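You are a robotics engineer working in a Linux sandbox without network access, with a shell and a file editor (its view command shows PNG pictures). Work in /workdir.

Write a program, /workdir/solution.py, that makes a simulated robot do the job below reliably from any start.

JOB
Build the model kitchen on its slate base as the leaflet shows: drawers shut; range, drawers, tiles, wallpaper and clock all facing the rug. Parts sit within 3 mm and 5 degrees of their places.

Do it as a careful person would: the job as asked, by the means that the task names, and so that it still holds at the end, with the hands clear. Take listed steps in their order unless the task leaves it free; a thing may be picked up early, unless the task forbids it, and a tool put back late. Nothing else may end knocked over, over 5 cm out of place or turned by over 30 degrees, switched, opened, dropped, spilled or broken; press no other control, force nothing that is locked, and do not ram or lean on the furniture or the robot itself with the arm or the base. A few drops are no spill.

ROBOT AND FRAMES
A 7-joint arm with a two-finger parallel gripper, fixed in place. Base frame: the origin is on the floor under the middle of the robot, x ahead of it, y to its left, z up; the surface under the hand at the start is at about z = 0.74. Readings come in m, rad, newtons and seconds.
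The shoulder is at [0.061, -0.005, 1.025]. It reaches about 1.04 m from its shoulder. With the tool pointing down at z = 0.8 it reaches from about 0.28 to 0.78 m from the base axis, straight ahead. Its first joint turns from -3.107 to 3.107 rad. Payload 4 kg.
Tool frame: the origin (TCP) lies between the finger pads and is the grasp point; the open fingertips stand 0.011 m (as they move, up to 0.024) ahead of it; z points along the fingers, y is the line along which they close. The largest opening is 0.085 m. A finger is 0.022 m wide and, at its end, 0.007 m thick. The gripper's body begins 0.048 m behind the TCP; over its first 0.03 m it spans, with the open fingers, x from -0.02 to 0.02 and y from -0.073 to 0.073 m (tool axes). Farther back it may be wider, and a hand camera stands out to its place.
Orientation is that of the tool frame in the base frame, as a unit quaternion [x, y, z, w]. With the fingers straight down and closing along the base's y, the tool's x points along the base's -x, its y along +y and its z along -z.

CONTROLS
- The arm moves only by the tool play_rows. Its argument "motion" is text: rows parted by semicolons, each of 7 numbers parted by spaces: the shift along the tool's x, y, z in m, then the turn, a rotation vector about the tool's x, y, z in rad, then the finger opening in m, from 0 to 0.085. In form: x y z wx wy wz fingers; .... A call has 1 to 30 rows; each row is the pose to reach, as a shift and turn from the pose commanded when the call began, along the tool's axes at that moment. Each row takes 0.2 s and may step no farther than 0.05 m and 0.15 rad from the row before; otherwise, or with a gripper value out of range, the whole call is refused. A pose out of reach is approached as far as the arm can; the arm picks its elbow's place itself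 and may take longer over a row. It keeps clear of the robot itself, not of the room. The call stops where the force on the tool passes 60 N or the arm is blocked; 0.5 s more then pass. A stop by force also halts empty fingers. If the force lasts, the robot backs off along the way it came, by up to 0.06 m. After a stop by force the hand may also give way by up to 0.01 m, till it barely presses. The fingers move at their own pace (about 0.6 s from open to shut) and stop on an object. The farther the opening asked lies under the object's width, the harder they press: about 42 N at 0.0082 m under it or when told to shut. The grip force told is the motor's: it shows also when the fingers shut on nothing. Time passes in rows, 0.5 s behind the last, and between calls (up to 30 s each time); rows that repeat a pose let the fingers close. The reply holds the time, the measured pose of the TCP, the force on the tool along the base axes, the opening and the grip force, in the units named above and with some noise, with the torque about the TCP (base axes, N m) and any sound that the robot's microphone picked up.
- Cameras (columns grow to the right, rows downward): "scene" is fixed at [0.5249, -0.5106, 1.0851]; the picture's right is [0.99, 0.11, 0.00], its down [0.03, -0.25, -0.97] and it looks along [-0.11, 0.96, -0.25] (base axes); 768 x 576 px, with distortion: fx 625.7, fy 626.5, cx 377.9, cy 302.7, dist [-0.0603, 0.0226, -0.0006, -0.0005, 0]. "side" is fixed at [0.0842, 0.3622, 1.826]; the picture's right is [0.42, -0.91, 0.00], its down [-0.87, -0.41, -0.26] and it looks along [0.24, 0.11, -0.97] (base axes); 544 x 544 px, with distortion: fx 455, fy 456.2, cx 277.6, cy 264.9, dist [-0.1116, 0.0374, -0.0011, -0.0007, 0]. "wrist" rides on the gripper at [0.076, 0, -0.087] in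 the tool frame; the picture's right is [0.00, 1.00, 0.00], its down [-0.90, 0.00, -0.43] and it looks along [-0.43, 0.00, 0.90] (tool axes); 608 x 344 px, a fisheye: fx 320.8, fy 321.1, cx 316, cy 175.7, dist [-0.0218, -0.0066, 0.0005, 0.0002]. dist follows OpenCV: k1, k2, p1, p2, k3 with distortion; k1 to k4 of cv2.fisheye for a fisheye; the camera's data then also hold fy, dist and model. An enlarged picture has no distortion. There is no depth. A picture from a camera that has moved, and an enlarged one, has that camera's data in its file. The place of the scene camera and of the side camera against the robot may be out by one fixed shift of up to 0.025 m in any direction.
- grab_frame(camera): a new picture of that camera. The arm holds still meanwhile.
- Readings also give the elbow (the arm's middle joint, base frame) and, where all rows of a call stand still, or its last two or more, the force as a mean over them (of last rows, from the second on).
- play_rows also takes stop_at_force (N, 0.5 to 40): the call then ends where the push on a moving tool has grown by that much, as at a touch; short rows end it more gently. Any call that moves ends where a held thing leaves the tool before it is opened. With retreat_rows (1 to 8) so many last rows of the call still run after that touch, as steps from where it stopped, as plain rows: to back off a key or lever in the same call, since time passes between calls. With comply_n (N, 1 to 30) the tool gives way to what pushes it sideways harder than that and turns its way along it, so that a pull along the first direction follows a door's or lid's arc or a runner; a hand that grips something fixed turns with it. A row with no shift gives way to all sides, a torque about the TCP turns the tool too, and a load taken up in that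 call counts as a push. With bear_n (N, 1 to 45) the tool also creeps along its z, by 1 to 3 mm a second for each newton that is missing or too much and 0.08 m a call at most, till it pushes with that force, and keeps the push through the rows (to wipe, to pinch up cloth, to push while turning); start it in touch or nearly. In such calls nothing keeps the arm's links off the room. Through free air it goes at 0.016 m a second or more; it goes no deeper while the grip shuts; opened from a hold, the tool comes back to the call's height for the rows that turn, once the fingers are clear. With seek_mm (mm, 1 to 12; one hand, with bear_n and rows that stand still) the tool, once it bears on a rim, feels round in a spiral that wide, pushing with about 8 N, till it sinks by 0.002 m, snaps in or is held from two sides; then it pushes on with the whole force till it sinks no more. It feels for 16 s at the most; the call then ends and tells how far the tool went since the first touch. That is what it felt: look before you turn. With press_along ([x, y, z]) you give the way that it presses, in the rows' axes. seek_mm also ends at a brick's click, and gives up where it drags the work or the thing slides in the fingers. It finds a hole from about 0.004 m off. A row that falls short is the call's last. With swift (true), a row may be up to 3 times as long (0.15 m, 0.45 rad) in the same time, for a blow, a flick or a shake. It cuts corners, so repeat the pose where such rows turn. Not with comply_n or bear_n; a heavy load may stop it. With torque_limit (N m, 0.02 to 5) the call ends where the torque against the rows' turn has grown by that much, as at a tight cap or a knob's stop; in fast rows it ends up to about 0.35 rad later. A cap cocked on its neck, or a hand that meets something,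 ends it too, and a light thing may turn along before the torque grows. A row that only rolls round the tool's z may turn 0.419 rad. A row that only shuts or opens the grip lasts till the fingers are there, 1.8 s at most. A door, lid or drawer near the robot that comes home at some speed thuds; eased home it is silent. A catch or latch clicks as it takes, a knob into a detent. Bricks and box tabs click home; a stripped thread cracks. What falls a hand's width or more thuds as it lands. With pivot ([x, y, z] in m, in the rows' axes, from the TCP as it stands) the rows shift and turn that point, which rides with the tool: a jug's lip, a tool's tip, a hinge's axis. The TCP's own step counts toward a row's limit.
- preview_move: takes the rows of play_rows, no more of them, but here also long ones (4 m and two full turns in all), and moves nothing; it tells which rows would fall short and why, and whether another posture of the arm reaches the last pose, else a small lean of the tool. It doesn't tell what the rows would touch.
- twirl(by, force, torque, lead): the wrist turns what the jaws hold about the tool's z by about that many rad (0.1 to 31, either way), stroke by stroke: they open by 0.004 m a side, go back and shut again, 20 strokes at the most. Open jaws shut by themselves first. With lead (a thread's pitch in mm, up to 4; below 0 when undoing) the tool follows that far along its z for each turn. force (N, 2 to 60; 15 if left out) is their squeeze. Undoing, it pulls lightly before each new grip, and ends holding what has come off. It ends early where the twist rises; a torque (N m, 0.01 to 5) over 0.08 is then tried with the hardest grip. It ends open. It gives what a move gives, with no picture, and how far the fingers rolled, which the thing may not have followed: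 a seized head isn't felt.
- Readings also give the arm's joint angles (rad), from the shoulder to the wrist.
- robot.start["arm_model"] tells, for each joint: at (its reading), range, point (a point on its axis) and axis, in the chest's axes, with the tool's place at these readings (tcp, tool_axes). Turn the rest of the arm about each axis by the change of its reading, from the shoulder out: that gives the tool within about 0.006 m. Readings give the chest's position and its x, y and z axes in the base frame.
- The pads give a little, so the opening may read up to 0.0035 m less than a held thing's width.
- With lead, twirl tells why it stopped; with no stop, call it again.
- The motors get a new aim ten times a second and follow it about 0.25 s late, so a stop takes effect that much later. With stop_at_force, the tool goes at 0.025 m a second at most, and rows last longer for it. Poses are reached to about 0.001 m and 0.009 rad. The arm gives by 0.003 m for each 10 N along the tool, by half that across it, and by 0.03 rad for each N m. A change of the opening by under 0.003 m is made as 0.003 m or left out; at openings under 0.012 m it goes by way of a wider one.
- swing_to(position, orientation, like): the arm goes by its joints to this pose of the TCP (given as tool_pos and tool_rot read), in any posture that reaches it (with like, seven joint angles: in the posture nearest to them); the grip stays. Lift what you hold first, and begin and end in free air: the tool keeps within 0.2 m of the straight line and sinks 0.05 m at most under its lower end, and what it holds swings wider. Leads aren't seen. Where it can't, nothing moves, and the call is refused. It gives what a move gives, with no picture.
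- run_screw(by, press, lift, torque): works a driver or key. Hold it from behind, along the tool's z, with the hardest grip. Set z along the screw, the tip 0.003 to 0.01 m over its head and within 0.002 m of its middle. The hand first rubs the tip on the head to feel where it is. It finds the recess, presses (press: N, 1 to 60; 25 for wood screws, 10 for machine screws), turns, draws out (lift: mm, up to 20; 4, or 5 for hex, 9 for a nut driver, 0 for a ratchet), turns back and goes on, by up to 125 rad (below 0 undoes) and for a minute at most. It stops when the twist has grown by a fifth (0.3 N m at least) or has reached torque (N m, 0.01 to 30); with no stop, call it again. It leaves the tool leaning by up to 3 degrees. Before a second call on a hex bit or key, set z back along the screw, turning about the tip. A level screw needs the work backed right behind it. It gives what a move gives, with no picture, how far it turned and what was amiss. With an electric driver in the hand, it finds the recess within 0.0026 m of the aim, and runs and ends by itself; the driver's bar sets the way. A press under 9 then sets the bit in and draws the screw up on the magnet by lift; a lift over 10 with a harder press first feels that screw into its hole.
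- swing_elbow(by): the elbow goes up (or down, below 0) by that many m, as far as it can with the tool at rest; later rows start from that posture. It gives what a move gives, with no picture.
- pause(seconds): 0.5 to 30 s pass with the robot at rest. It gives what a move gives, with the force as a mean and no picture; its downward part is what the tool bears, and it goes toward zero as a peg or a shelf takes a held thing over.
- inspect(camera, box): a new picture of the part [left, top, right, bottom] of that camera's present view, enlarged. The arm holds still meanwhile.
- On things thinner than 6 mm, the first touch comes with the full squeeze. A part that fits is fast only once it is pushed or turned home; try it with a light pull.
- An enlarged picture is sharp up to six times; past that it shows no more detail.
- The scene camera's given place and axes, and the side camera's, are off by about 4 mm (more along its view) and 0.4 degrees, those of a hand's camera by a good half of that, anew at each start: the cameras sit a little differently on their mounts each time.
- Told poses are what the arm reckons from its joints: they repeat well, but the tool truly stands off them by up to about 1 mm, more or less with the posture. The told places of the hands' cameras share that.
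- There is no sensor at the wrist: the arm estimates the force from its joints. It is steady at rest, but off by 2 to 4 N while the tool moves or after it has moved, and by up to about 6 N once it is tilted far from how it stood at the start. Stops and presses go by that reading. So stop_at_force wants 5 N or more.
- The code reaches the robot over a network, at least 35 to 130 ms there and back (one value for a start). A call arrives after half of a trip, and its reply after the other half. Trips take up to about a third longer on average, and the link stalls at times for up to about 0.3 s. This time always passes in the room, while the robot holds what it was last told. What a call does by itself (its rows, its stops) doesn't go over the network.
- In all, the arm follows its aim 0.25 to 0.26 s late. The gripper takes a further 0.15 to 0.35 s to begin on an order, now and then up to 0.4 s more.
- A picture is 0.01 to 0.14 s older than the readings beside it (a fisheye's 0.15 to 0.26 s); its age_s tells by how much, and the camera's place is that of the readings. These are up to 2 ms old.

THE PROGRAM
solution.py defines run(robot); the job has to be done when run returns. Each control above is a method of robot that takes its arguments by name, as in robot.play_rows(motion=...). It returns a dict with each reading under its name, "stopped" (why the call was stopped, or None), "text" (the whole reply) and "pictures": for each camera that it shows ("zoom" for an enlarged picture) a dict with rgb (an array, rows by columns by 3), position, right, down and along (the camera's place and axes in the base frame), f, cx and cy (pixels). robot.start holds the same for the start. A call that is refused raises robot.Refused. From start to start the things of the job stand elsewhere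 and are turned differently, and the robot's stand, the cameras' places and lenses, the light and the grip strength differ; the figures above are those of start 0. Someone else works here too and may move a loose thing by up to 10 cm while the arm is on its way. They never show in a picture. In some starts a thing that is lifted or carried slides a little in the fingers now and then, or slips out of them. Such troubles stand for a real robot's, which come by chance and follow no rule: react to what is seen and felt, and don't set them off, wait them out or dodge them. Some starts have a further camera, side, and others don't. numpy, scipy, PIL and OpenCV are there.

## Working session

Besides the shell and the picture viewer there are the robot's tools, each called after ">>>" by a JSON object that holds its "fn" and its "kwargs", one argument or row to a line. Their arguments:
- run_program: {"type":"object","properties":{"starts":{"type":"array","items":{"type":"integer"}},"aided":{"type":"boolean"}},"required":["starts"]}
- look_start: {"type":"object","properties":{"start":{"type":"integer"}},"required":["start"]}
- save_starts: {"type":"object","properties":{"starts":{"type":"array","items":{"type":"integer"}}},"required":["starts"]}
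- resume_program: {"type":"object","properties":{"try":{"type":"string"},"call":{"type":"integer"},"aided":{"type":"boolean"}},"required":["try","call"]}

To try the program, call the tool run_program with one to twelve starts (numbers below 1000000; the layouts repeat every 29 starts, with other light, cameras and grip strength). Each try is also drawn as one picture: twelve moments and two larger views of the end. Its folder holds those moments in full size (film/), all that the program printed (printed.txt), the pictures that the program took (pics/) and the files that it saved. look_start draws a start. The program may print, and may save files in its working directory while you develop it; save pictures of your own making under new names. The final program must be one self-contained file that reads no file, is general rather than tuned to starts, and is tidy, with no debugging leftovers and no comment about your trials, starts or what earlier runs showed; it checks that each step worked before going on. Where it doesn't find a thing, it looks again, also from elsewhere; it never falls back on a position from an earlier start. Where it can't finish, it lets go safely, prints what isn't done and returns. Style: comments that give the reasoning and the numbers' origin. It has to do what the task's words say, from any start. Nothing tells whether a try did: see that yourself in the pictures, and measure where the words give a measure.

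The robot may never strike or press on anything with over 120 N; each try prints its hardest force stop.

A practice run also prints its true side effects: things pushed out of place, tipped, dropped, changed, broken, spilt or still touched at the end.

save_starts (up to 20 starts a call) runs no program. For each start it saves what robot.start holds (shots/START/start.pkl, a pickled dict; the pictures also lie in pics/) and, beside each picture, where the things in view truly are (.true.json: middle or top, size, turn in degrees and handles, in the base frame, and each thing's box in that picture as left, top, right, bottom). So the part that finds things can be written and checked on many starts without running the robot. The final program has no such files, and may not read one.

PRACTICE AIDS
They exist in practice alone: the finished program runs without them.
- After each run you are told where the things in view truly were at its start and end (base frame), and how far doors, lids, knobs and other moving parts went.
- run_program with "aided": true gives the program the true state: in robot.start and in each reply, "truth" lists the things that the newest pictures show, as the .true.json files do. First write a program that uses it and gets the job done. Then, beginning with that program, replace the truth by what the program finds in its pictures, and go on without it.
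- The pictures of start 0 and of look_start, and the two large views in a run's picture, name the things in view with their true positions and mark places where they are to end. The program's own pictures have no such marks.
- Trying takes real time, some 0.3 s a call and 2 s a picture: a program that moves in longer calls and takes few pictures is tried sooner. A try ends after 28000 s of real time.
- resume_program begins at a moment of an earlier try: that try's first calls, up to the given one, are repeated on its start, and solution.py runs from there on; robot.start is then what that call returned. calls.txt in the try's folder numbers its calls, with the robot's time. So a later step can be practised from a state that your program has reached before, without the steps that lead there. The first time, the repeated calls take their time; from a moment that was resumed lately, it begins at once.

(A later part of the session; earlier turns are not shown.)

```bash
cd /workdir; cat src/c_view.py
```

```text
# ---------------------------------------------------------------- pictures and model fits

TONE_STEP = np.float32(1 / 4096)  # tones are kept in 16 bits, as there can be fifty views at a time


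class View:
    """An enlarged (hence undistorted) picture of the wrist camera."""

    def __init__(self, picture, mount, opening):
        self.told = pose(picture["position"], np.array([picture[k] for k in ("right", "down", "along")]).T)
        self.told[:3, :3] = turn(turn_of(self.told))
        self.mount, self.opening, self.tool = mount, opening, self.told @ inv(CAMERA)
        self.blockers = [(hand_shape(round(opening / MM))[1], self.tool)]
        self.f, self.centre = picture["f"], np.array([picture["cx"], picture["cy"]])
        self.picture = {**picture, "rgb": None}  # DEV
        self.size = np.array(picture["rgb"].shape[1::-1])
        # Logarithms make an edge's strength independent of the light; the two colour
        # differences count double as shadows hardly show in them.
        r, g, b = cv2.split(np.log(cv2.GaussianBlur(picture["rgb"].astype(np.float32), (0, 0), 0.7) + 12))
        self.packed = np.rint(cv2.merge([(r + g + b) / 3, 1.5 * (r - g), 1.0 * (g - b)]) / TONE_STEP).astype(np.int16)

    @property
    def camera(self):
        return self.told @ self.mount

    @property
    def eye(self):
        return self.camera[:3, 3]

    def project(self, X):
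        Y = apply(inv(self.camera), X)
        return self.f * Y[..., :2] / np.maximum(Y[..., 2:], 1e-3) + self.centre

    def rays(self, u):
        u = np.atleast_2d(u)
        return np.c_[(u - self.centre) / self.f, np.ones(len(u))] @ self.camera[:3, :3].T

    def tones(self, u):
        return sample(self.packed, u) * TONE_STEP

    @functools.lru_cache(8)
    def field(self, blur):
        """Edge directions of the picture, smoothed over about `blur` pixels."""
        return edge_field(self.packed * TONE_STEP, blur)

    def uncovered(self, others=()):
        """A picture that is white wherever neither the hand nor one of the other things shows."""
        mask = np.zeros(self.size[::-1], np.uint8)
        mask[3:-3, 3:-3] = 255
        for shape, T in (*self.blockers, *others):
            for solid in shape.solids:
                u = np.clip(self.project(apply(T, solid)), -1e5, 1e5).astype(np.int32)
                cv2.fillConvexPoly(mask, cv2.convexHull(u), 0)
        return cv2.erode(mask, np.ones((7, 7)))

    def shows(self, X, others=(), border=4):
        """Which points lie in the picture with none of the other things in front."""
        u = self.project(X)
        ok = ((u > border) & (u < self.size - border)).all(1)
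        for shape, T in self.before(X[ok], others) if ok.any() else ():
            back = inv(T)
            ok[ok] = ~shape.hides(apply(back, X[ok]), apply(back, self.eye), 0.3 * MM)
        return ok

    def before(self, X, others):
        """Those of the hand and the other things that come near the lines of sight to the points."""
        bodies, middle, eye = [*self.blockers, *others], X.mean(0), self.eye
        centres = np.array([apply(T, shape.middle) for shape, T in bodies]).reshape(-1, 3)
        s = np.clip((centres - eye) @ (middle - eye) / np.sum((middle - eye) ** 2), 0, 1)
        off = np.linalg.norm(eye + s[:, None] * (middle - eye) - centres, axis=1) - np.linalg.norm(X - middle, axis=1).max()
        return [body for body, d in zip(bodies, off) if d < body[0].radius]

    def outline(self, shape, T, others=()):
        """Indices of the shape's edge points that should show as edges."""
        eye = apply(inv(T), self.eye)
        sight = unit(eye - shape.p)
        a, b = np.sum(shape.n1 * sight, 1), np.sum(shape.n2 * sight, 1)
        i = np.flatnonzero(shape.sharp & (((a > 0) != (b > 0)) | (shape.crease & (np.minimum(a, b) > shape.grazing))))
        i = i[self.shows(apply(T, shape.p[i]), others)]
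        return i[~shape.hides(shape.p[i], eye)]

    def match(self, shape, T, reach, others=()):
        """Searches the picture within `reach` (m) across each model edge.

        Returns per edge point: its index, its place, the direction in which a shift of it shows,
        the offset (m) of the picture's edge along that, a weight, and its length in the picture (m).
        """
        i = self.outline(shape, T, others)
        if not len(i):
            return i, np.zeros((0, 3)), np.zeros((0, 3)), np.zeros(0), np.zeros(0), np.zeros(0)
        X, span = apply(T, shape.p[i]), shape.span[i] @ T[:3, :3].T
        normal = np.cross(span, unit(X - self.eye))
        length, normal = np.linalg.norm(normal, axis=1), unit(normal)
        u = self.project(X)
        along = self.project(X + span / 2) - self.project(X - span / 2)
        across = unit(along[:, ::-1] * [1, -1])
        scale = np.sum((self.project(X + MM * normal) - u) * across, 1) / MM
        across, scale = across * np.sign(scale)[:, None], np.maximum(np.abs(scale), 1)
        n = int(np.clip(reach * np.median(scale), 2, 60)) + 2
        steps = np.arange(-n - 0.5, n + 1)
        line = u[:, None] + steps[:, None] * across[:, None]
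        slope = np.diff(sum(self.tones(line + s * along[:, None]) for s in (-0.4, -0.2, 0, 0.2, 0.4)) / 5, axis=1)
        strength = np.linalg.norm(slope, axis=2)
        side = np.sign(np.sum((shape.bright[i] @ T[:3, :3].T) * normal, 1))
        strength[side[:, None] * slope[..., 0] < 0] *= 0.1
        mid, offsets = strength[:, 1:-1], np.arange(-n + 1, n)
        peaks = (mid >= strength[:, :-2]) & (mid > strength[:, 2:])
        clarity = mid ** 2 / (mid ** 2 + EDGE_CONTRAST ** 2)
        k = np.argmax(peaks * clarity * mid ** 0.3 * np.exp(-(offsets / n) ** 2), 1)
        rows = np.arange(len(i))
        left, top, right = (strength[rows, k + d] for d in range(3))
        shift = offsets[k] + 0.5 * (left - right) / np.minimum(left - 2 * top + right, -1e-9)
        found = peaks[rows, k]
        return i, X, normal, np.where(found, shift, n) / scale, found * clarity[rows, k] ** 2, length


EDGE_CONTRAST = 0.015  # step in log tone per pixel at which an edge stands out from the grain
BLUR = 2.3  # pixels by which edges that lie close together shift each other in a soft picture
LAYER = 4 * MM  # between a chart's layers; half of it shifts an edge by 1 mm in a slanting view


def sample(image, u):
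    return cv2.remap(image, u.astype(np.float32).reshape(len(u), -1, 2), None, cv2.INTER_LINEAR, borderMode=cv2.BORDER_REPLICATE)


def tukey(residual, limit):
    return np.clip(1 - (residual / limit) ** 2, 0, 1) ** 2


def edge_field(tones, blur, floor=1.0):
    """Cosine and sine of twice the angle of the edge normal, fading to 0 where nothing stands out.

    Doubling the angle makes it the same for dark-on-light and light-on-dark.
    """
    smooth = cv2.GaussianBlur(tones, (0, 0), blur / 2)
    gx, gy = (cv2.Sobel(smooth, -1, *d, scale=1 / 8) for d in ((1, 0), (0, 1)))
    xx, yy, xy = (cv2.transform(v, np.ones((1, 3))) for v in (gx * gx, gy * gy, gx * gy))
    energy = xx + yy + (floor * EDGE_CONTRAST / np.sqrt(blur)) ** 2
    return cv2.GaussianBlur(cv2.merge([(xx - yy) / energy, 2 * xy / energy]), (0, 0), blur * 0.6)


def spaced(half, step):
    n = int(np.ceil(half / step))
    return np.linspace(-half, half, 2 * n + 1)


def search(shape, poses, shifts, views, step, others=()):
    """Score of every pose under every shift, by how well the model's edges lie on the pictures'."""
    scores = np.zeros((len(poses), len(shifts)))
    for k, T in enumerate(poses):
        total = 0
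        for view in views:
            i = view.outline(shape, T, others)
            i = i[::1 + len(i) // 160]
            if len(i) < 3:
                continue
            X, span = apply(T, shape.p[i]), shape.span[i] @ T[:3, :3].T
            along = view.project(X + span / 2) - view.project(X - span / 2)
            length, (dx, dy) = np.linalg.norm(along, axis=1), unit(along).T
            octave = round(np.log2(0.8 * step * view.f / np.linalg.norm(T[:3, 3] - view.eye)))
            seen = sample(view.field(2.0 ** np.clip(octave, 0, 3)), view.project(X[:, None] + shifts))
            scores[k] += (length * (dy * dy - dx * dx)) @ seen[..., 0] - (length * 2 * dx * dy) @ seen[..., 1]
            total += length.sum()
        scores[k] /= max(total, 1e-9)
    return scores


class Fit(NamedTuple):
    T: np.ndarray
    share: float  # of the model's edges that were found in the pictures
    length: float  # of the model's edges

    @property
    def evidence(self):
        """Edges found, less what chance would give; unlike the share it grows with the detail explained."""
        return self.length * (self.share - 0.4)


def refine(shape, T, views, reaches, slack, others=(), riders=(), blur=0.0):
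    """Fits the pose to the pictures' edges, searching within each of `reaches` (mm) in turn.

    `slack` gives how far the pose may be expected to lie from T: three shifts and three turns in
    T's own axes, 0 for those that are known. `riders` are further shapes, with their poses in T's frame.
    An edge counts as found within the reach, or within `blur` pixels if that is more.
    """
    start, slack = T, np.maximum(slack, 1e-7)
    for reach in np.multiply(reaches, MM):
        parts = [(shape, T)] + [(rider, T @ D) for rider, D in riders]
        found = [view.match(*part, reach, [*others, *parts[:k], *parts[k + 1:]]) for k, part in enumerate(parts) for view in views]
        if sum(len(f[0]) for f in found) < 6:
            return Fit(T, 0.0, 0.0)
        X, normal, offset, weight, length = (np.concatenate([f[k] for f in found]) for k in range(1, 6))
        J = np.c_[normal @ T[:3, :3], np.cross(X - T[:3, 3], normal) @ T[:3, :3]]
        gone = np.r_[apply(inv(start), T[:3, 3]), turn_of(inv(start) @ T)]
        x = np.zeros(6)
        for limit in np.linspace(1.3, 0.6, 5) * reach:
            # Every 10 mm of edge counts as one measurement that is good to a quarter of the reach.
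            w = weight * tukey(offset - J @ x, limit) * length / (10 * MM) / (reach / 4) ** 2
            x = np.linalg.solve(J.T @ (J * w[:, None]) + np.diag(slack ** -2), J.T @ (w * offset) - gone / slack ** 2)
        T = T @ pose(x[:3], turn(x[3:]))
        pixel = np.concatenate([np.linalg.norm(f[1] - view.eye, axis=1) / view.f for f, view in zip(found, itertools.cycle(views))])
        share = np.sum(length * np.sqrt(weight) * tukey(offset - J @ x, np.maximum(reach, blur * pixel))) / length.sum()
    return Fit(T, share, length.sum())


class Chart:
    """A stretch of a level surface as the views show it, laid out in square cells like a map.

    An edge is sharp only in the layer at its own height; in the others the views disagree on it.
    """

    def __init__(self, views, corner, size, others=(), cell=1.5 * MM):
        self.views, self.corner, self.cell, self.layers = views, corner, cell, {}
        self.size = np.array(size)
        j, i = np.meshgrid(*(np.arange(fft.next_fast_len(int(s / cell))) for s in size))
        self.X = apply(corner, np.stack([j, i, 0 * i], -1) * cell)
        self.masks = [view.uncovered(others) for view in views]
        self.tones, count = np.zeros(self.X.shape, np.float32), np.zeros((*i.shape, 1))
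        for tones, mask in self.flattened(2 * LAYER):
            self.tones += tones * mask[..., None]
            count += mask[..., None]
        self.tones /= np.maximum(count, 1)
        self.seen = count[..., 0] > 0

    def flattened(self, height):
        """Each view's tones in the plane at that height over the surface, and where it sees that plane."""
        corners = self.X[(0, 0, 1), (0, 1, 0)] + EZ * height
        for view, uncovered in zip(self.views, self.masks):
            origin, along, across = apply(inv(view.camera), corners)
            K = np.array([[view.f, 0, view.centre[0]], [0, view.f, view.centre[1]], [0, 0, 1]])
            H = K @ np.c_[along - origin, across - origin, origin]
            shrink = np.clip(self.cell * view.f / abs(view.eye[2] - corners[0, 2]), 1, 8)
            tones, mask = (cv2.warpPerspective(image, H, self.X.shape[1::-1], flags=cv2.INTER_LINEAR | cv2.WARP_INVERSE_MAP)
                           for image in (cv2.GaussianBlur(view.packed * TONE_STEP, (0, 0), 0.3 * shrink), uncovered))
            yield tones, (mask > 252) & ((self.X + EZ * height - view.eye) @ view.camera[:3, 2] > 0)

    def layer(self, height):
        """The spectrum of the edge directions at that height."""
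        if height not in self.layers:
            edges, count = np.zeros((*self.X.shape[:2], 2), np.float32), np.zeros(self.X.shape[:2])
            for tones, mask in self.flattened(height):
                x, y, w, h = cv2.boundingRect(mask.astype(np.uint8))
                if w * h:
                    part = slice(y, y + h), slice(x, x + w)
                    edges[part] += edge_field(tones[part], 1.0, 1.6) * mask[part][..., None]
                    count += mask
            self.layers[height] = fft.fft2(((edges @ [1, 1j]) / np.maximum(count, 1)).astype(np.complex64))
        return self.layers[height]

    def covers(self, X, beyond=0.0):
        Y = apply(inv(self.corner), X)[..., :2]
        return ((Y > -beyond) & (Y < self.size + beyond)).all()

    def candidates(self, shape, rest, sweep, handicap):
        """Scores and places of a shape that rests like that, turned by up to `sweep`; the best first."""
        p, span, up = apply(rest, shape.p), shape.span @ rest[:3, :3].T, rest[2, :3]
        i = ((shape.n1 @ up > 0.01) != (shape.n2 @ up > 0.01)) | (shape.bright.any(1) & (shape.n1 @ up > 0.3))
        i &= shape.sharp & ~shape.hides(shape.p, 10 * up) & (np.hypot(span[:, 0], span[:, 1]) > 0.1 * MM)
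        p, span, level = p[i, :2] @ [1, 1j] / self.cell, span[i, :2] @ [1, 1j], np.round(p[i, 2] / LAYER)
        levels = [k for k in np.unique(level) if np.abs(span[level == k]).sum() > 0.12 * np.abs(span).sum()] or [np.median(level)]
        weights = -span ** 2 / np.abs(span) / np.abs(span[np.isin(level, levels)]).sum()  # the normal's angle, doubled
        best, best_yaw = np.full(self.X.shape[:2], -1.0), np.zeros(self.X.shape[:2])
        for yaw in np.arange(0, sweep + 1e-9, np.clip(1.4 / np.abs(p).max(), 1.5 * DEG, 10 * DEG)):
            spun, spectrum = np.exp(1j * (yaw - yaw_of(self.corner))), 0
            for k in levels:
                template, at = np.zeros(best.shape, np.complex64), np.round(p[level == k] * spun)
                np.add.at(template, (at.imag.astype(int) % len(best), at.real.astype(int) % best.shape[1]), weights[level == k] * spun ** 2)
                spectrum = spectrum + self.layer(k * LAYER) * fft.fft2(template).conj()
            score = fft.ifft2(spectrum).real
            best_yaw[score > best] = yaw
            best = np.maximum(best, score)
        apart_cells = 2 * int(15 * MM / self.cell) + 1
        rank = best - handicap
        i, j = np.nonzero((rank == cv2.dilate(rank, np.ones((apart_cells, apart_cells)))) & (best > 0.25))
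        order = np.argsort(-rank[i, j])[:200]
        return [(best[k], flat(*self.X[k], best_yaw[k])) for k in zip(i[order], j[order])]


def calibrate(shape, T, views):
    """Finds how the wrist camera truly sits on its mount, from views of a thing of known height.

    Each view is fitted on its own first, since the mount can be off by 6 mm. Returns the mount,
    the thing's pose and how many views agreed.
    """
    seen = []
    for view in views:
        if len(view.outline(shape, T)) < 0.3 * len(shape.p):
            continue
        shifts = np.array([(x, y, 0) for x in spaced(0.016, 0.002) for y in spaced(0.016, 0.002)])
        poses = [moved(T, EZ * z) for z in (-0.007, 0, 0.007)]
        scores = search(shape, poses, shifts, [view], 0.002)
        k, j = np.unravel_index(scores.argmax(), scores.shape)
        fit, share, _ = refine(shape, moved(poses[k], shifts[j]), [view], (5, 4, 3, 2, 1.5, 1, 1), (0.01,) * 3 + (0.02,) * 3)
        points = shape.p[view.outline(shape, fit)]
        if share > 0.45 and len(points) > 100:
            points = points[::len(points) // 20]
            seen.append((view.told, points, unit(apply(inv(view.camera) @ fit, points))))

    def misses(x):
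        out = []
        for told, points, sight in seen:
            Y = apply(inv(told @ pose(x[:3], turn(x[3:6]))) @ flat(*x[6:8], T[2, 3], x[8]), points)
            out.append(np.cross(Y, sight) / MM)
        return out

    def residuals(x):
        # The mount is good to a few mm and tenths of a degree.
        return np.concatenate([m.ravel() for m in misses(x)] + [x[:3] / 0.01, x[3:6] / 0.01])

    x = least_squares(residuals, [0, 0, 0, 0, 0, 0, *T[:2, 3], yaw_of(T)], loss="soft_l1", f_scale=0.3, x_scale=MM).x
    return pose(x[:3], turn(x[3:6])), flat(*x[6:8], T[2, 3], x[8]), sum(np.abs(m).mean() < 0.4 for m in misses(x))
```

```bash
cd /workdir; cat src/j_build.py; cat dev/l.sh dev/r.sh; cat dev/lib.py
```

```text
# ---------------------------------------------------------------- the leaflet's steps

class Place(NamedTuple):
    kind: Kind
    T: np.ndarray  # in the base's frame
    on: object  # the number of the place that it rests on; None for the base
    sink: float  # how far pegs or a slot take it in


def leaflet_places():
    places = []

    def add(kind, on, x, y, z, sink):
        places.append(Place(kind, (np.eye(4) if on is None else places[on].T) @ flat(x * MM, y * MM, z * MM), on, sink * MM))
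        return len(places) - 1

    carcasses = [add(CARCASS, None, x, PEG_ROW + 2.3, 0, 7) for x in (-97, 97)]
    for carcass, shelf in itertools.product(carcasses, (9.1, 28.6, 48.1)):
        add(DRAWER, carcass, 0, -4, shelf, 43)
    for carcass in carcasses:
        add(WORKTOP, carcass, 0, -2.3, 68.6, 4.4)
    stove = add(RANGE, None, 0, PEG_ROW, 0, 7)
    for kind, x in ((SCONES, -42), (LID, 6.2), (LID, 45.2)):
        add(kind, stove, x, 0.2, 71.5, 5.3)
    tiles = add(TILES, None, 0, TILE_SLOT, -16, 16)
    mantel = add(MANTEL, tiles, 0, 0, 122, 8)
    for kind, x, sink in ((PLANT, -64.9, 5.4), (VASE, -19.7, 5.4), (CLOCK, 60.2, 4.9)):
        add(kind, mantel, x, 0, 17.3, sink)
    add(WALL, None, 0, WALL_SLOT, -16, 16)
    return places


PLACES = leaflet_places()
NEAR_ENOUGH = 2.4 * MM, 4 * DEG  # the job allows 3 mm and 5 degrees; the rest is for the error of measuring
PEG_PLAY = 0.3 * MM  # the holes are 0.5 mm wider than the pegs on each side
DRAWER_PLAY = 1.3 * MM  # between a drawer's sides and the shelf above
PEG_TRIES = np.vstack([np.zeros((1, 3)), lathe([(1.4 * MM, 0)], sides=6)[[0, 3, 1, 4, 2, 5]]])  # a peg's point finds a hole 1.3 mm off
PUSHING_TILT, PUSHING_GAP = 30 * DEG, 0.02  # the fingertips lead, and push at two points


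class Fitter(Handler):
    """Puts parts on their pegs and drawers into their carcasses."""

    def part_at(self, number):
        return self.base if number is None else next((thing for thing in self.world.things if thing.place == number), None)

    def target(self, place):
        """Where the part is to go: with what it rests on, but using the pegs' play so that errors do not add up."""
        ideal = self.base.T @ place.T
        if place.on is None:
            return ideal
        actual = self.part_at(place.on).T @ inv(PLACES[place.on].T) @ place.T
        return moved(actual, np.clip((ideal - actual)[:3, 3] / 2, -PEG_PLAY, PEG_PLAY) * [1, 1, 0] * (place.kind is not DRAWER))

    def shift(self, thing, T):
        """Notes a new pose of a thing, and of all that is built on it."""
        for number, place in enumerate(PLACES):
            if self.part_at(number) and self.part_at(place.on) is thing:
                self.shift(self.part_at(number), T @ inv(thing.T) @ self.part_at(number).T)
        thing.T = T

    def built(self):
        return [self.part_at(number) for number in range(len(PLACES)) if self.part_at(number)]

    def fit_model(self, views):
        built = self.built()
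        riders = [(thing.shape, inv(self.base.T) @ thing.T) for thing in built if thing.kind not in (DRAWER, CARCASS)]
        others = self.world.bodies(self.base, *(thing for thing in built if thing.kind not in (DRAWER, CARCASS)))
        fit = refine(BASE.shape, self.base.T, views, CLOSE_FIT, level_slack(self.base.T, 2 * MM, 0.01), others, riders, BLUR)
        log(f"  model#{len(SAVED) - 1} {fit.share:.2f} {fit.length / MM:.0f}", (fit.T[:3, 3] - self.base.T[:3, 3]) / MM, f"{yaw_of(fit.T @ inv(self.base.T)) / DEG:.1f}")  # DEV
        return fit

    def loose(self, *kinds):
        return [thing for thing in self.world.things if thing.kind in kinds and thing.place is None]

    def on_base(self, thing):
        return cv2.intersectConvexConvex(*(footprint(apply(T, shape.corners)) for shape, T in (thing.body, self.base.body)))[0] > 0

    def plan_for(self, thing, source, place, world=None):
        target, ups, world = self.target(place), [source[2, :3], EZ], world or self.world
        if place.kind is not DRAWER:
            return plan_move(world, thing, source, target, grasps(thing.kind, ups))
        # The camera has to be over the drawer's back, or else the drawer hides the carcass from it.
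        out, options = -target[:3, 1], [grasp for grasp in grasps(DRAWER, ups, pinches=PINCHES[DRAWER][:1]) if grasp.G[1, 0] > 0]
        for depth in (0.029, 0.023):  # the hand lets go of it half way in
            way = np.vstack([np.outer(np.linspace(0, depth + 0.012, 4), out), STRAIGHT_UP[1:] + out * (depth + 0.012)])
            plan = plan_move(world, thing, source, moved(target, out * (place.sink - depth)), options, way)
            if plan:
                return plan
        return None

    def plan_stage(self, thing, place):
        """A move to a free spot that leaves the thing as nearly upright as can be, and handy for the next move."""
        kind, up = thing.kind, thing.T[2, :3]

        def handy(T):
            if T[2, 2] > 0.9:
                return place is None or self.plan_for(thing, T, place)
            rests = [rest for rest in kind.rests if rest[2, 2] > T[2, 2] + 0.5]
            return any(feasible(self.world, thing, T, grasps(kind, [T[2, :3], rest[2, :3]])) for rest in rests)

        for skews in ((0,), SKEWS):
            for rest in [rest for rest in kind.rests if rest[2, 2] > up[2] - 0.3]:
                options = feasible(self.world, thing, thing.T, grasps(kind, [up, rest[2, :3]], skews))
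                spots = self.free_spots(thing, rest) if options else []
                for yaw, spot in itertools.product(np.array([0, 1, -1, 2, -2, 3, -3, 4]) * np.pi / 4, spots):
                    T = pose(spot[:3, 3], turn(EZ * yaw) @ spot[:3, :3])
                    plan = plan_move(self.world, thing, thing.T, T, options)
                    if plan and handy(plan.target):
                        return plan
        return None

    def stage(self, thing, place=None):
        """Moves a loose part to a better spot; tells whether there was a way to."""
        plan = self.plan_stage(thing, place)
        if plan:
            log("stage", thing.kind.name, round(plan.cost, 2), plan.grasp.G[:3, 2], round(plan.grasp.skew / DEG), plan.source[2, :3], plan.target[2, :3])  # DEV
            self.take(thing, plan)
            self.set_down(plan.target, plan.release)
        return bool(plan)

    def approach(self, place, seat, shifts):
        """Brings the held part to these shifts from its seat, measuring from each where its support is."""
        support, views = self.part_at(place.on), []
        self.go(moved(self.target(place) @ seat @ inv(self.hold), shifts[0]))
        for k, shift in enumerate(shifts):
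            if k:
                self.steer(moved(self.target(place) @ seat, shift))
            self.check_hold()
            X = support.centre if support.shape.radius < 0.06 else self.target(place)[:3, 3]
            views.append(self.picture(X, min(support.shape.radius + 0.012, 0.1)))
            # The range's dark top hardly shows against the slate, so there the model is measured as a whole.
            anchor, fit = (self.base, self.fit_model(views)) if support.kind is RANGE else (support, self.fit(support, views))
            if fit.share < SEEN:
                raise Lost(anchor, "is not in its place", True)
            self.shift(anchor, fit.T)

    def seat(self, place, plan):
        thing, seat = self.held, inv(self.target(place)) @ plan.target
        self.arm.tag = "seat"  # DEV
        heights = list(place.sink + np.array([0.025, 0.01, 0.004]))
        if place.kind is RANGE:  # it goes down between the worktops with 2 mm to spare, so it is lined up above them
            heights[:1] = CARCASS.shape.hi[2] + np.array([0.025, 0.012, -0.02])
        self.approach(place, seat, np.outer(heights, EZ))
        target = self.target(place) @ seat
        self.feel_in(target, place.sink, PEG_TRIES)
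        self.release(plan.release)
        self.withdraw(thing, target)
        thing.T = thing.T @ inv(seat)
        if apart(thing.T, self.target(place))[0] > NEAR_ENOUGH[0]:
            raise Lost(thing, "stands beside its place", True)

    def slide_in(self, place, plan):
        drawer, carcass, out = self.held, self.part_at(place.on), -self.target(place)[:3, 1]
        depth = place.sink - apart(self.target(place), plan.target)[0]
        mouth = flat(0, -place.sink, DRAWER_PLAY / 2)
        self.arm.tag = "drawer"  # DEV
        self.approach(place, mouth, [out * 0.012 + EZ * 0.04, out * 0.012 + EZ * 0.015, out * 0.005])
        # A carcass tips too easily for the arm to feel it, so the camera watches it after each short step.
        for inside in (0.003, 0.009, depth):
            T = self.target(place) @ mouth @ flat(0, inside, 0)
            self.steer(T, stride=0.004, stop_at_force=TOUCH)
            fit = self.fit(carcass, [self.view_of(carcass)])
            log("  inside", round(inside, 3), self.error(T) @ T[:3, :3] / MM, self.arm.force)  # DEV
            if fit.share < SEEN or apart(fit.T, carcass.T)[0] > 1.2 * MM or self.error(T) @ out > 1.5 * MM:
                raise Trouble("the drawer caught on the carcass")
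        self.release(plan.release)
        self.way_back = []
        self.move([moved(self.arm.aim, out * 0.025)])
        self.push_shut(drawer, place)

    def push_shut(self, drawer, place):
        carcass, shut = self.part_at(place.on), self.target(place)
        out, z = -shut[:3, 1], turn(EX * PUSHING_TILT) @ -EZ
        R = shut[:3, :3] @ np.c_[np.cross(EX, z), EX, z]
        R = max((R, R @ turn(EZ * np.pi)), key=lambda R: R[:, 1] @ self.arm.aim[:3, 1])
        corner = fingertip(PUSHING_GAP) * R[:, 2] + PAD_WIDTH / 2 * R[:, 0] * np.sign(R[2, 0])
        front = np.array([0, DRAWER.shape.lo[1], DRAWER.shape.middle[2]])
        self.arm.grip = PUSHING_GAP
        self.move([pose(apply(drawer.T, front) + out * 0.012 - corner, R)])
        if self.fit(drawer, [self.view_of(carcass, 0.03)]).share < SEEN:
            raise Lost(drawer, "has not stayed in the carcass", True)
        # The last 6 mm go by position: the base would slide at 6 N, before a stop could take effect.
        self.enter(pose(apply(shut, front) + out * 0.006 - corner, R), stride=0.005, stop_at_force=TOUCH)
        self.enter(pose(apply(shut, front) - out * 0.3 * MM - corner, R), stride=0.002, pressing=True)
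        self.arm.pause()
        log("  pushed", apply(inv(shut), self.arm.tool[:3, 3] + corner) / MM - front / MM, self.arm.force)  # DEV
        drawer.T, views, self.way_back = shut, [], []
        for shift in (out * 0.015, out * 0.015 + EZ * 0.06):
            self.move([moved(self.arm.aim, shift)])
            views.append(self.view_of(carcass))
        self.shift(carcass, self.fit(carcass, views).T)
        drawer.T = self.fit(drawer, views).T
#!/bin/bash
sed 's/np.float64//g; s/array//g' /workdir/runs/$1/log.txt | grep -v "REPLY out of reach\|  elbow\|  sides\|  rivals" | cut -c1-${2:-170}
#!/bin/bash
# short report of runs NNN
for d in /workdir/runs/$1_*; do echo "--- $(basename $d): $(grep -c BUILT $d/log.txt) built; $(grep COMPARE $d/log.txt | cut -d' ' -f2-)"; grep -E "TROUBLE|DROPPED|UNFOLD|Error|Trouble:|stage|hunt|GAVEUP|nudge|AUDIT|DONE|swing|straighten|adopted|group|missing \['" $d/log.txt | grep -v "injected\|raise \|log(" | sed 's/np.float64//g; s/array//g; s/the arm stopped (stopped in row [0-9]*: the held thing left.*/SLIP/; s/  */ /g' | cut -c1-${2:-130}; done
import sys,pickle,glob,time,json,os,traceback
SAVED=[]; NOTE=[]; KNOWN={'time_s','tool_pos','tool_rot','wrist_force','ft_torque','opening','grasp_force','joint angles','elbow','chest position','chest axes','text','pictures','stopped','arm_model','truth','mean force',"joints allow a turn about the tool's z of"}
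log=print
for _f in sorted(glob.glob('/workdir/src/[a-z]_*.py')): exec(compile(open(_f).read(),_f,'exec'))
sys.path.insert(0,'/workdir/dev')
from mont import mont
np.set_printoptions(precision=2,suppress=True,linewidth=180)
def loadrun(d,M=None):
    L=pickle.load(open(d+'/log.pkl','rb')); M=np.eye(4) if M is None else M; V=[]
    for l in L['pics']: v=View(l['pic'],M,l['opening']); v.tag=l['tag']; V.append(v)
    return L,V
def untone(t):
    m,a,b=t[...,0],t[...,1]/1.5,t[...,2]; g=m-(a-b)/3
    return np.clip(np.exp(np.stack([g-b,g,g+a],-1))-12,0,255).astype(np.uint8)
def bright(im): return (255*(im/255.)**0.75).astype(np.uint8)
def draw(v,items,crop=True,size=608,m=20,dot=14):
    lo=np.zeros(2); hi=v.size*1.
    if crop:
        us=np.vstack([v.project(apply(T,s.corners)) for s,T in items]); lo=np.maximum(us.min(0)-m,0); hi=np.minimum(us.max(0)+m,v.size)
    k=size/max(max(hi-lo),10)
    im=bright(cv2.warpAffine(v.rgb[...,::-1],np.array([[k,0,-k*lo[0]],[0,k,-k*lo[1]]]),(size,size),flags=cv2.INTER_CUBIC)).copy()
    for n,(s,T) in enumerate(items):
        i=v.outline(s,T,items[:n]+items[n+1:])
        for u in (v.project(apply(T,s.p[i]))-lo)*k: cv2.circle(im,(int(u[0]*16),int(u[1]*16)),dot,(0,0,255),-1,cv2.LINE_AA,4)
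    return im
def truth(s):
    th={}
    for f in glob.glob(f'/workdir/shots/{s%29}/pics/*.true.json'):
        for t in json.load(open(f))['things']: th[(t['name'],*t['centre'])]=t
    return list(th.values())
def loadlog(r):
    r=r if 'start' in r else r.replace('_','_start'); L=pickle.load(open(f'/workdir/runs/{r}/log.pkl','rb')); L['dir']=f'/workdir/runs/{r}'; return L
def viewof(L,i):
    l=L['pics'][i]; p=dict(l['pic'])
    key=lambda q:tuple(np.round(np.r_[q['position'],q['along'],q['f'],q.get('age_s',0)],4))
    if p['rgb'] is None:
        if 'files' not in L: L['files']={key(json.load(open(f))):f[:-4]+'png' for f in glob.glob(L['dir']+'/pics/*_zoom.json')}
        p['rgb']=cv2.imread(L['files'][key(p)])[...,::-1].copy()
    v=View(p,L['M'],l['opening']); v.rgb=p['rgb']; return v
```

```bash
cd /workdir; dev/l.sh 046_start5 150 | grep -v "held#\|low way\|  fit#\|marks\|CHECKPOINT\|  audit\|  feel\|gripped\|  model#" | head -170
```

```text
[52] calibrated 6 [-2.83  0.51  0.  ] [-0.02  0.15 -0.1 ] [396.29 369.4  762.  ] -44.9218636342639
[118] full rack [((0.58), ([-227.19,  131.49])), ((0.32), ([-225.73,  174.09])), ((0.31), ([ 25.16, 100.71])), ((0.29), ([ 10.36, 148.89])), ((0.29), 
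[118] leaflet [((0.51), ([100.31, 201.75])), ((0.4), ([  0.34, 201.87])), ((0.39), ([  0.34, 201.87])), ((0.38), ([  0.34, 201.87])), ((0.32), ([ 336.
[163] calibrated 17 [-1.22  0.89 -0.42] [ 0.04 -0.06 -0.11] [396.15 369.27 762.  ] -44.97658856443775
[196] range 0.68 -> range 0.68 [-253.    304.81]
[196] carcass 0.76 -> carcass 0.76 [ -24.58 -136.19]
[196] carcass 0.70 -> carcass 0.70 [-207.13  -83.08]
[196] mantel 0.82 -> mantel 0.82 [  7.95 123.68]
[196] drawer 0.75 -> drawer 0.75 [386.72  67.13]
[196] drawer 0.74 -> drawer 0.74 [372.6  -24.63]
[196] drawer 0.74 -> drawer 0.74 [207.47  20.2 ]
[196] drawer 0.74 -> drawer 0.74 [310.35  58.85]
[196] drawer 0.70 -> drawer 0.70 [ 223.74 -110.29]
[196] drawer 0.69 -> drawer 0.69 [  82.96 -138.65]
[196] worktop 0.72 -> worktop 0.72 [-375.75  -46.73]
[218] worktop 0.66 -> worktop 0.89 [-247.38   35.51]
[218] scone board 0.83 -> scone board 0.83 [232.94  97.95]
[233] vase 0.58 -> vase 0.78 [201.05 145.05]
[249] plant 0.44 -> nut 0.68 [-540.26  -10.62]
[268] plant 0.43 -> plant 0.70 [382.84 191.92]
[279] clock 0.54 -> clock 0.62 [301.21 -38.01]
[294] hotplate lid 0.53 -> nut 0.55 [-472.31   -5.59]
[305] hotplate lid 0.50 -> hotplate lid 0.63 [-152.39 -163.71]
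[313] hotplate lid 0.49 -> hotplate lid 0.68 [-332.88 -121.68]
[313] nut 0.49 -> nut 0.49 [-478.87  -69.96]
[313] COMPARE []
[313] === 0 carcass
[326] plan carcass 0.04 [ 0.    0.   62.44] [ 0.  0. -1.] 0.078 0.07
[367] BUILT 0 carcass [-0.08 -0.53  0.  ] 0.2
[367] === 1 carcass
[380] plan carcass 0.19 [ 0.    0.   62.44] [ 0.  0. -1.] 0.078 0.07
[421] BUILT 1 carcass [ 0.15 -0.59  0.  ] -0.3
[421] === 2 drawer
[440] plan drawer 0.6 [  0.   -21.5   21.97] [ 0.  0. -1.] 0.0746 0.0666
[478]   inside 0.003 [-0.22 -0.01 -0.71] [ 0.08 -0.49 -0.53]
[480]   inside 0.009 [-0.19  0.06  0.49] [ 0.    0.7  -0.52]
[482]   inside 0.023 [ 0.71 -0.38  0.17] [-0.34 -0.57 -0.81]
[491]   pushed [-0.43  0.16  0.37] [ 0.28 -1.6  -1.7 ]
[496] BUILT 2 drawer [0.41 0.18 0.  ] 0.1
[496] === 3 drawer
[496] UNFOLD [1.539, 0.445, 0.464, 2.293, 0.176, -0.051, -0.555]
[524] plan drawer 0.61 [  0.   -21.5   21.97] [ 0.  0. -1.] 0.0746 0.0666
[557]   inside 0.003 [-0.8  -1.22 -0.23] [ 0.93  0.17 -0.07]
[559]   inside 0.009 [-0.49 -0.9  -0.14] [-0.15 -0.69  0.52]
[562]   inside 0.029 [-0.53  0.47  0.15] [ 0.88 -0.68 -0.18]
[571]   pushed [-0.35 -1.15 -0.62] [ 1.25 -0.44 -0.59]
[575] BUILT 3 drawer [ 0.25 -0.08  0.  ] -0.3
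[575] === 4 drawer
[594] plan drawer 0.6 [  0.   -24.01  23.57] [ 0.   -0.17 -0.98] 0.0746 0.0666
[625]   inside 0.003 [-0.14  0.28 -0.  ] [-0.14 -0.68 -0.09]
[627]   inside 0.009 [-0.27 -0.3   0.32] [-1.04  0.55 -0.25]
[630]   inside 0.029 [-0.03  0.02  0.  ] [-0.56 -0.43 -1.15]
[639]   pushed [-0.28 -0.29  0.2 ] [ 0.42  0.09 -1.44]
[643] BUILT 4 drawer [-1.03  0.22  0.  ] -0.2
[643] === 5 drawer
[664] plan drawer 0.75 [  0.   -21.5   21.97] [ 0.  0. -1.] 0.0636 0.0666
[697]   inside 0.003 [ 0.69 -0.1   0.26] [-0.36  0.57 -0.2 ]
[700]   inside 0.009 [-0.47 -0.23  0.56] [-0.65 -0.52 -0.92]
[702]   inside 0.023 [ 0.43  0.24 -0.33] [-0.93 -0.62 -0.2 ]
[708] TROUBLE the drawer has not stayed in the carcass
[712] UNFOLD [0.323, 0.405, -0.255, 2.323, 0.307, -0.086, -0.059]
[771] hunt#102 drawer 0.55 -> 0.70 [ 96.73 -21.94  13.25] up [0.   0.21 0.98]
[771] === 5 drawer
[825] stage drawer 0.68 [ 0.   -0.17 -0.98] 0 [-0.    0.21  0.98] [0. 0. 1.]
[856] TROUBLE the drawer does not show in the fingers
[857] let down drawer
[862]   REPLY stopped in row 14 the force on the tool changed by as much as was asked; the commanded pose now lies on the row's line, as far along as 
[862]   short stopped in row 14: the force on the tool changed by as much as was asked; the commanded pose now lies on the row's line, as far along as
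[865] TROUBLE the drawer has been let down as it hung
[915] hunt#116 drawer 0.53 -> 0.55 [-260.99  -84.93   -8.09] up [0.   0.24 0.97]
[950] hunt#119 drawer 0.43 -> 0.45 [-261.36  -84.94   -1.28] up [0.03 0.48 0.88]
[982] hunt#122 drawer 0.39 -> 0.41 [-104.28  -79.68   20.15] up [ 0.11  0.97 -0.2 ]
[1077] hunt#134 drawer 0.50 -> 0.47 [-41.3  -82.24  13.21] up [ 0. -1.  0.]
[1104] hunt#137 drawer 0.48 -> 0.46 [-45.55 -79.93  21.51] up [ 0.01 -0.99 -0.12]
[1127] hunt#140 drawer 0.47 -> 0.41 [-94.86  15.88  69.51] up [-0.03  0.01 -1.  ]
[1254] AUDIT gone carcass
[1304] hunt#153 carcass 0.50 -> 0.38 [87.58 10.71 46.52] up [0.   0.11 0.99]
[1334] hunt#156 carcass 0.40 -> 0.31 [ 74.3  107.22  32.14] up [-1.    0.07 -0.05]
[1363] hunt#159 carcass 0.40 -> 0.34 [-77.73   5.93  89.81] up [ 0.27  0.34 -0.9 ]
[1454] hunt#171 carcass 0.42 -> 0.37 [-10.04 108.3   29.42] up [-0.14 -0.23 -0.96]
[1486] hunt#174 carcass 0.39 -> 0.33 [ -9.24 117.15  33.  ] up [ 0.1   0.17 -0.98]
[1519] hunt#177 carcass 0.38 -> 0.32 [-71.6   36.29 102.07] up [1.   0.08 0.01]
[1723] hunt#202 carcass 0.71 -> 0.71 [-278.73  -51.96   14.5 ] up [-0.  0.  1.]
[1723] === 1 carcass
[1764] plan carcass 0.01 [ 0.    0.   62.44] [ 0.  0. -1.] 0.078 0.07
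[1807] BUILT 1 carcass [ 0.1  -0.52  0.  ] -0.3
[1807] === 5 drawer
[1822] plan drawer 0.87 [  0.   -21.5   21.97] [ 0.  0. -1.] 0.0636 0.0666
[1850] SLID 0.74 [ 0.37 -0.03  0.55] [ 0.   -1.26 -0.08]
[1860]   inside 0.003 [ 0.06  0.33 -0.01] [-0.92  0.38 -0.55]
[1862]   inside 0.009 [ 0.23 -0.11  0.2 ] [-1.59  0.13  0.17]
[1865]   inside 0.023 [-0.13  0.08  0.61] [ 0.22  0.23 -0.36]
[1874]   pushed [ 0.15 -0.73 -0.27] [ 0.66  0.6  -1.22]
[1878] BUILT 5 drawer [-0.37 -0.9   0.  ] -0.6
[1878] === 6 drawer
[1878] UNFOLD [0.335, 0.417, -0.239, 2.32, 0.304, -0.096, -0.063]
[1903] plan drawer 0.59 [  0.   -21.5   21.97] [ 0.  0. -1.] 0.0746 0.0666
[1936]   inside 0.003 [-0.41  0.12  0.32] [-0.18  0.81 -0.73]
[1938]   inside 0.009 [ 0.47  0.33 -0.11] [ 0.31  0.89 -0.88]
[1940]   inside 0.029 [-0.56 -0.32  0.01] [-0.08  1.   -0.32]
[1949]   pushed [-1.08 -0.96 -0.25] [-0.14 -0.82 -1.35]
[1953] BUILT 6 drawer [ 0.9  -0.51  0.  ] -0.5
[1953] === 7 drawer
[1953] UNFOLD [0.276, 0.37, -0.314, 2.304, 0.267, -0.03, -0.03]
[1984] TROUBLE the drawer has been moved
[2031] drawer 0.72 -> drawer 0.72 [-255.75  -91.04]
[2031] === 7 drawer
[2057] plan drawer 0.44 [  0.   -24.01  23.57] [ 0.   -0.17 -0.98] 0.0746 0.0666
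[2090]   inside 0.003 [-0.31 -0.67  0.3 ] [-2.37 -0.25  1.36]
[2090] TROUBLE the drawer caught on the carcass
[2108]   lowered [-0.35  0.11  0.48] [0.03 0.67 0.68]
[2116] === 7 drawer
[2137] stage drawer 0.37 [ 0.  0. -1.] 0 [-0. -0.  1.] [0. 0. 1.]
[2169] TROUBLE the drawer does not show in the fingers
[2171] let down drawer
[2179] TROUBLE the drawer has been let down as it hung
[2224] hunt#295 drawer 0.72 -> 0.68 [-258.82  -79.69  -13.4 ] up [ 0. -0.  1.]
[2224] === 7 drawer
[2250] stage drawer 0.37 [ 0.  0. -1.] 0 [ 0. -0.  1.] [0. 0. 1.]
[2284]   lowered [-0.19 -0.07  0.18] [-0.12  1.14  1.4 ]
[2307] plan drawer 0.43 [  0.   -24.01  23.57] [ 0.   -0.17 -0.98] 0.0746 0.0666
[2339]   inside 0.003 [-0.2   0.22  0.21] [-1.43 -0.26 -0.1 ]
[2341]   inside 0.009 [-0.26 -0.69  0.22] [ 0.04 -0.26 -1.17]
[2344]   inside 0.029 [-0.32  0.18  0.21] [-1.76  1.6  -0.3 ]
[2353]   pushed [ 0.01 -1.24  0.36] [-0.49  0.18 -2.1 ]
[2357] BUILT 7 drawer [ 0.42 -1.34  0.  ] -0.2
[2357] === 8 worktop
[2378] plan worktop 0.66 [ 0.    0.   21.29] [ 0.  0. -1.] 0.0778 0.0698
[2395]   REPLY stopped in row 7 the held thing left the tool; the commanded pose is now the measured one
[2395]   short stopped in row 7: the held thing left the tool; the commanded pose is now the measured one [0. 0.] [-0.7  0.2 -0.7]
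[2396] STOP [1.41, 0.913, 0.016, 1.34, -0.017, 0.888, 0.229] [ 1.4   0.92  0.    1.33 -0.    0.89  0.21] [1.4  0.58 0.77 0.   0.   0.21] ((0.001543384
[2396] TROUBLE the arm stopped (stopped in row 7: the held thing left the tool; the commanded pose is now the measured one)
[2397] DROPPED worktop at [-312.13  -28.71   -5.5 ]
[2449] hunt#336 worktop 0.73 -> 0.74 [-327.91  -32.64  -18.2 ] up [-0. -0.  1.]
[2449] === 8 worktop
[2474] plan worktop 0.65 [ 0.    0.   21.29] [ 0.  0. -1.] 0.0778 0.0698
[2497] SLID 0.83 [-0.35 -0.05  4.22] [-0.01  0.11 -0.04]
[2512] BUILT 8 worktop [-0.08  0.09  0.  ] -0.2
[2512] === 9 worktop
[2528] plan worktop 0.75 [ 0.    0.   21.29] [ 0.  0. -1.] 0.0778 0.0698
[2580] BUILT 9 worktop [-0.17 -0.23  0.  ] 0.2
[2580] === 10 range
[2606] TROUBLE the range has been moved
[2659] range 0.66 -> range 0.66 [-252.95  304.68]
[2659] === 10 range
[2681] stage range 2.06 [-0.46  0.41 -0.79] 24 [-0.  0.  1.] [0. 0. 1.]
[2727] SLID 0.82 [-0.06  0.03 -6.89] [ 0.01 -5.2  -0.  ]
[2728]   short None [0.02 0.02] [ 0.5 -6.3 25.7]
[2729] STOP [1.066, 1.021, -0.056, 1.175, -0.681, 1.232, -0.979] [ 1.1   1.04  0.    1.18 -0.72  1.23 -0.95] [ 1.43  0.6   0.81  0.69 -0.05 -1.64] ((0
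[2729] TROUBLE the arm stopped (short of its aim)
[2731] let down range
[2734]   REPLY stopped in row 4 the force on the tool changed by as much as was asked; the commanded pose now lies on the row's line, as far along as 
[2734]   short stopped in row 4: the force on the tool changed by as much as was asked; the commanded pose now lies on the row's line, as far along as
[2737] TROUBLE the range has been let down as it hung
[2786] hunt#388 range 0.79 -> 0.75 [-324.53  -16.77   16.4 ] up [ 0. -0.  1.]
[2912] === 10 range
[2933] plan range 0.15 [ 0.    0.15 65.93] [ 0.  0. -1.] 0.0707 0.0627
[2963] SLID 0.77 [ 0.09  0.09 11.25] [0.04 0.27 0.03]
[2986] BUILT 10 range [-0.81 -0.86  0.  ] 0.2
[2986] === 11 scone board
[3006] plan scone board 0.67 [ 0.    0.   25.11] [ 0.  0. -1.] 0.054000000000000006 0.046
[3050] BUILT 11 scone board [-0.06 -0.17  0.  ] 0.2
[3050] === 12 hotplate lid
[3074] plan hotplate lid 0.59 [ 0.   0.  25.4] [ 0.  0. -1.] 0.051000000000000004 0.043
[3120] BUILT 12 hotplate lid [-0.53 -0.85  0.  ] 0.2
[3120] === 13 hotplate lid
[3141] plan hotplate lid 0.68 [ 0.   -3.25 26.27] [ 0.   -0.09 -1.  ] 0.051000000000000004 0.043
[3188] BUILT 13 hotplate lid [-0.7  -0.86  0.  ] 0.2
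[3188] === 14 tile panel
[3202] plan tile panel 1 0.028
```

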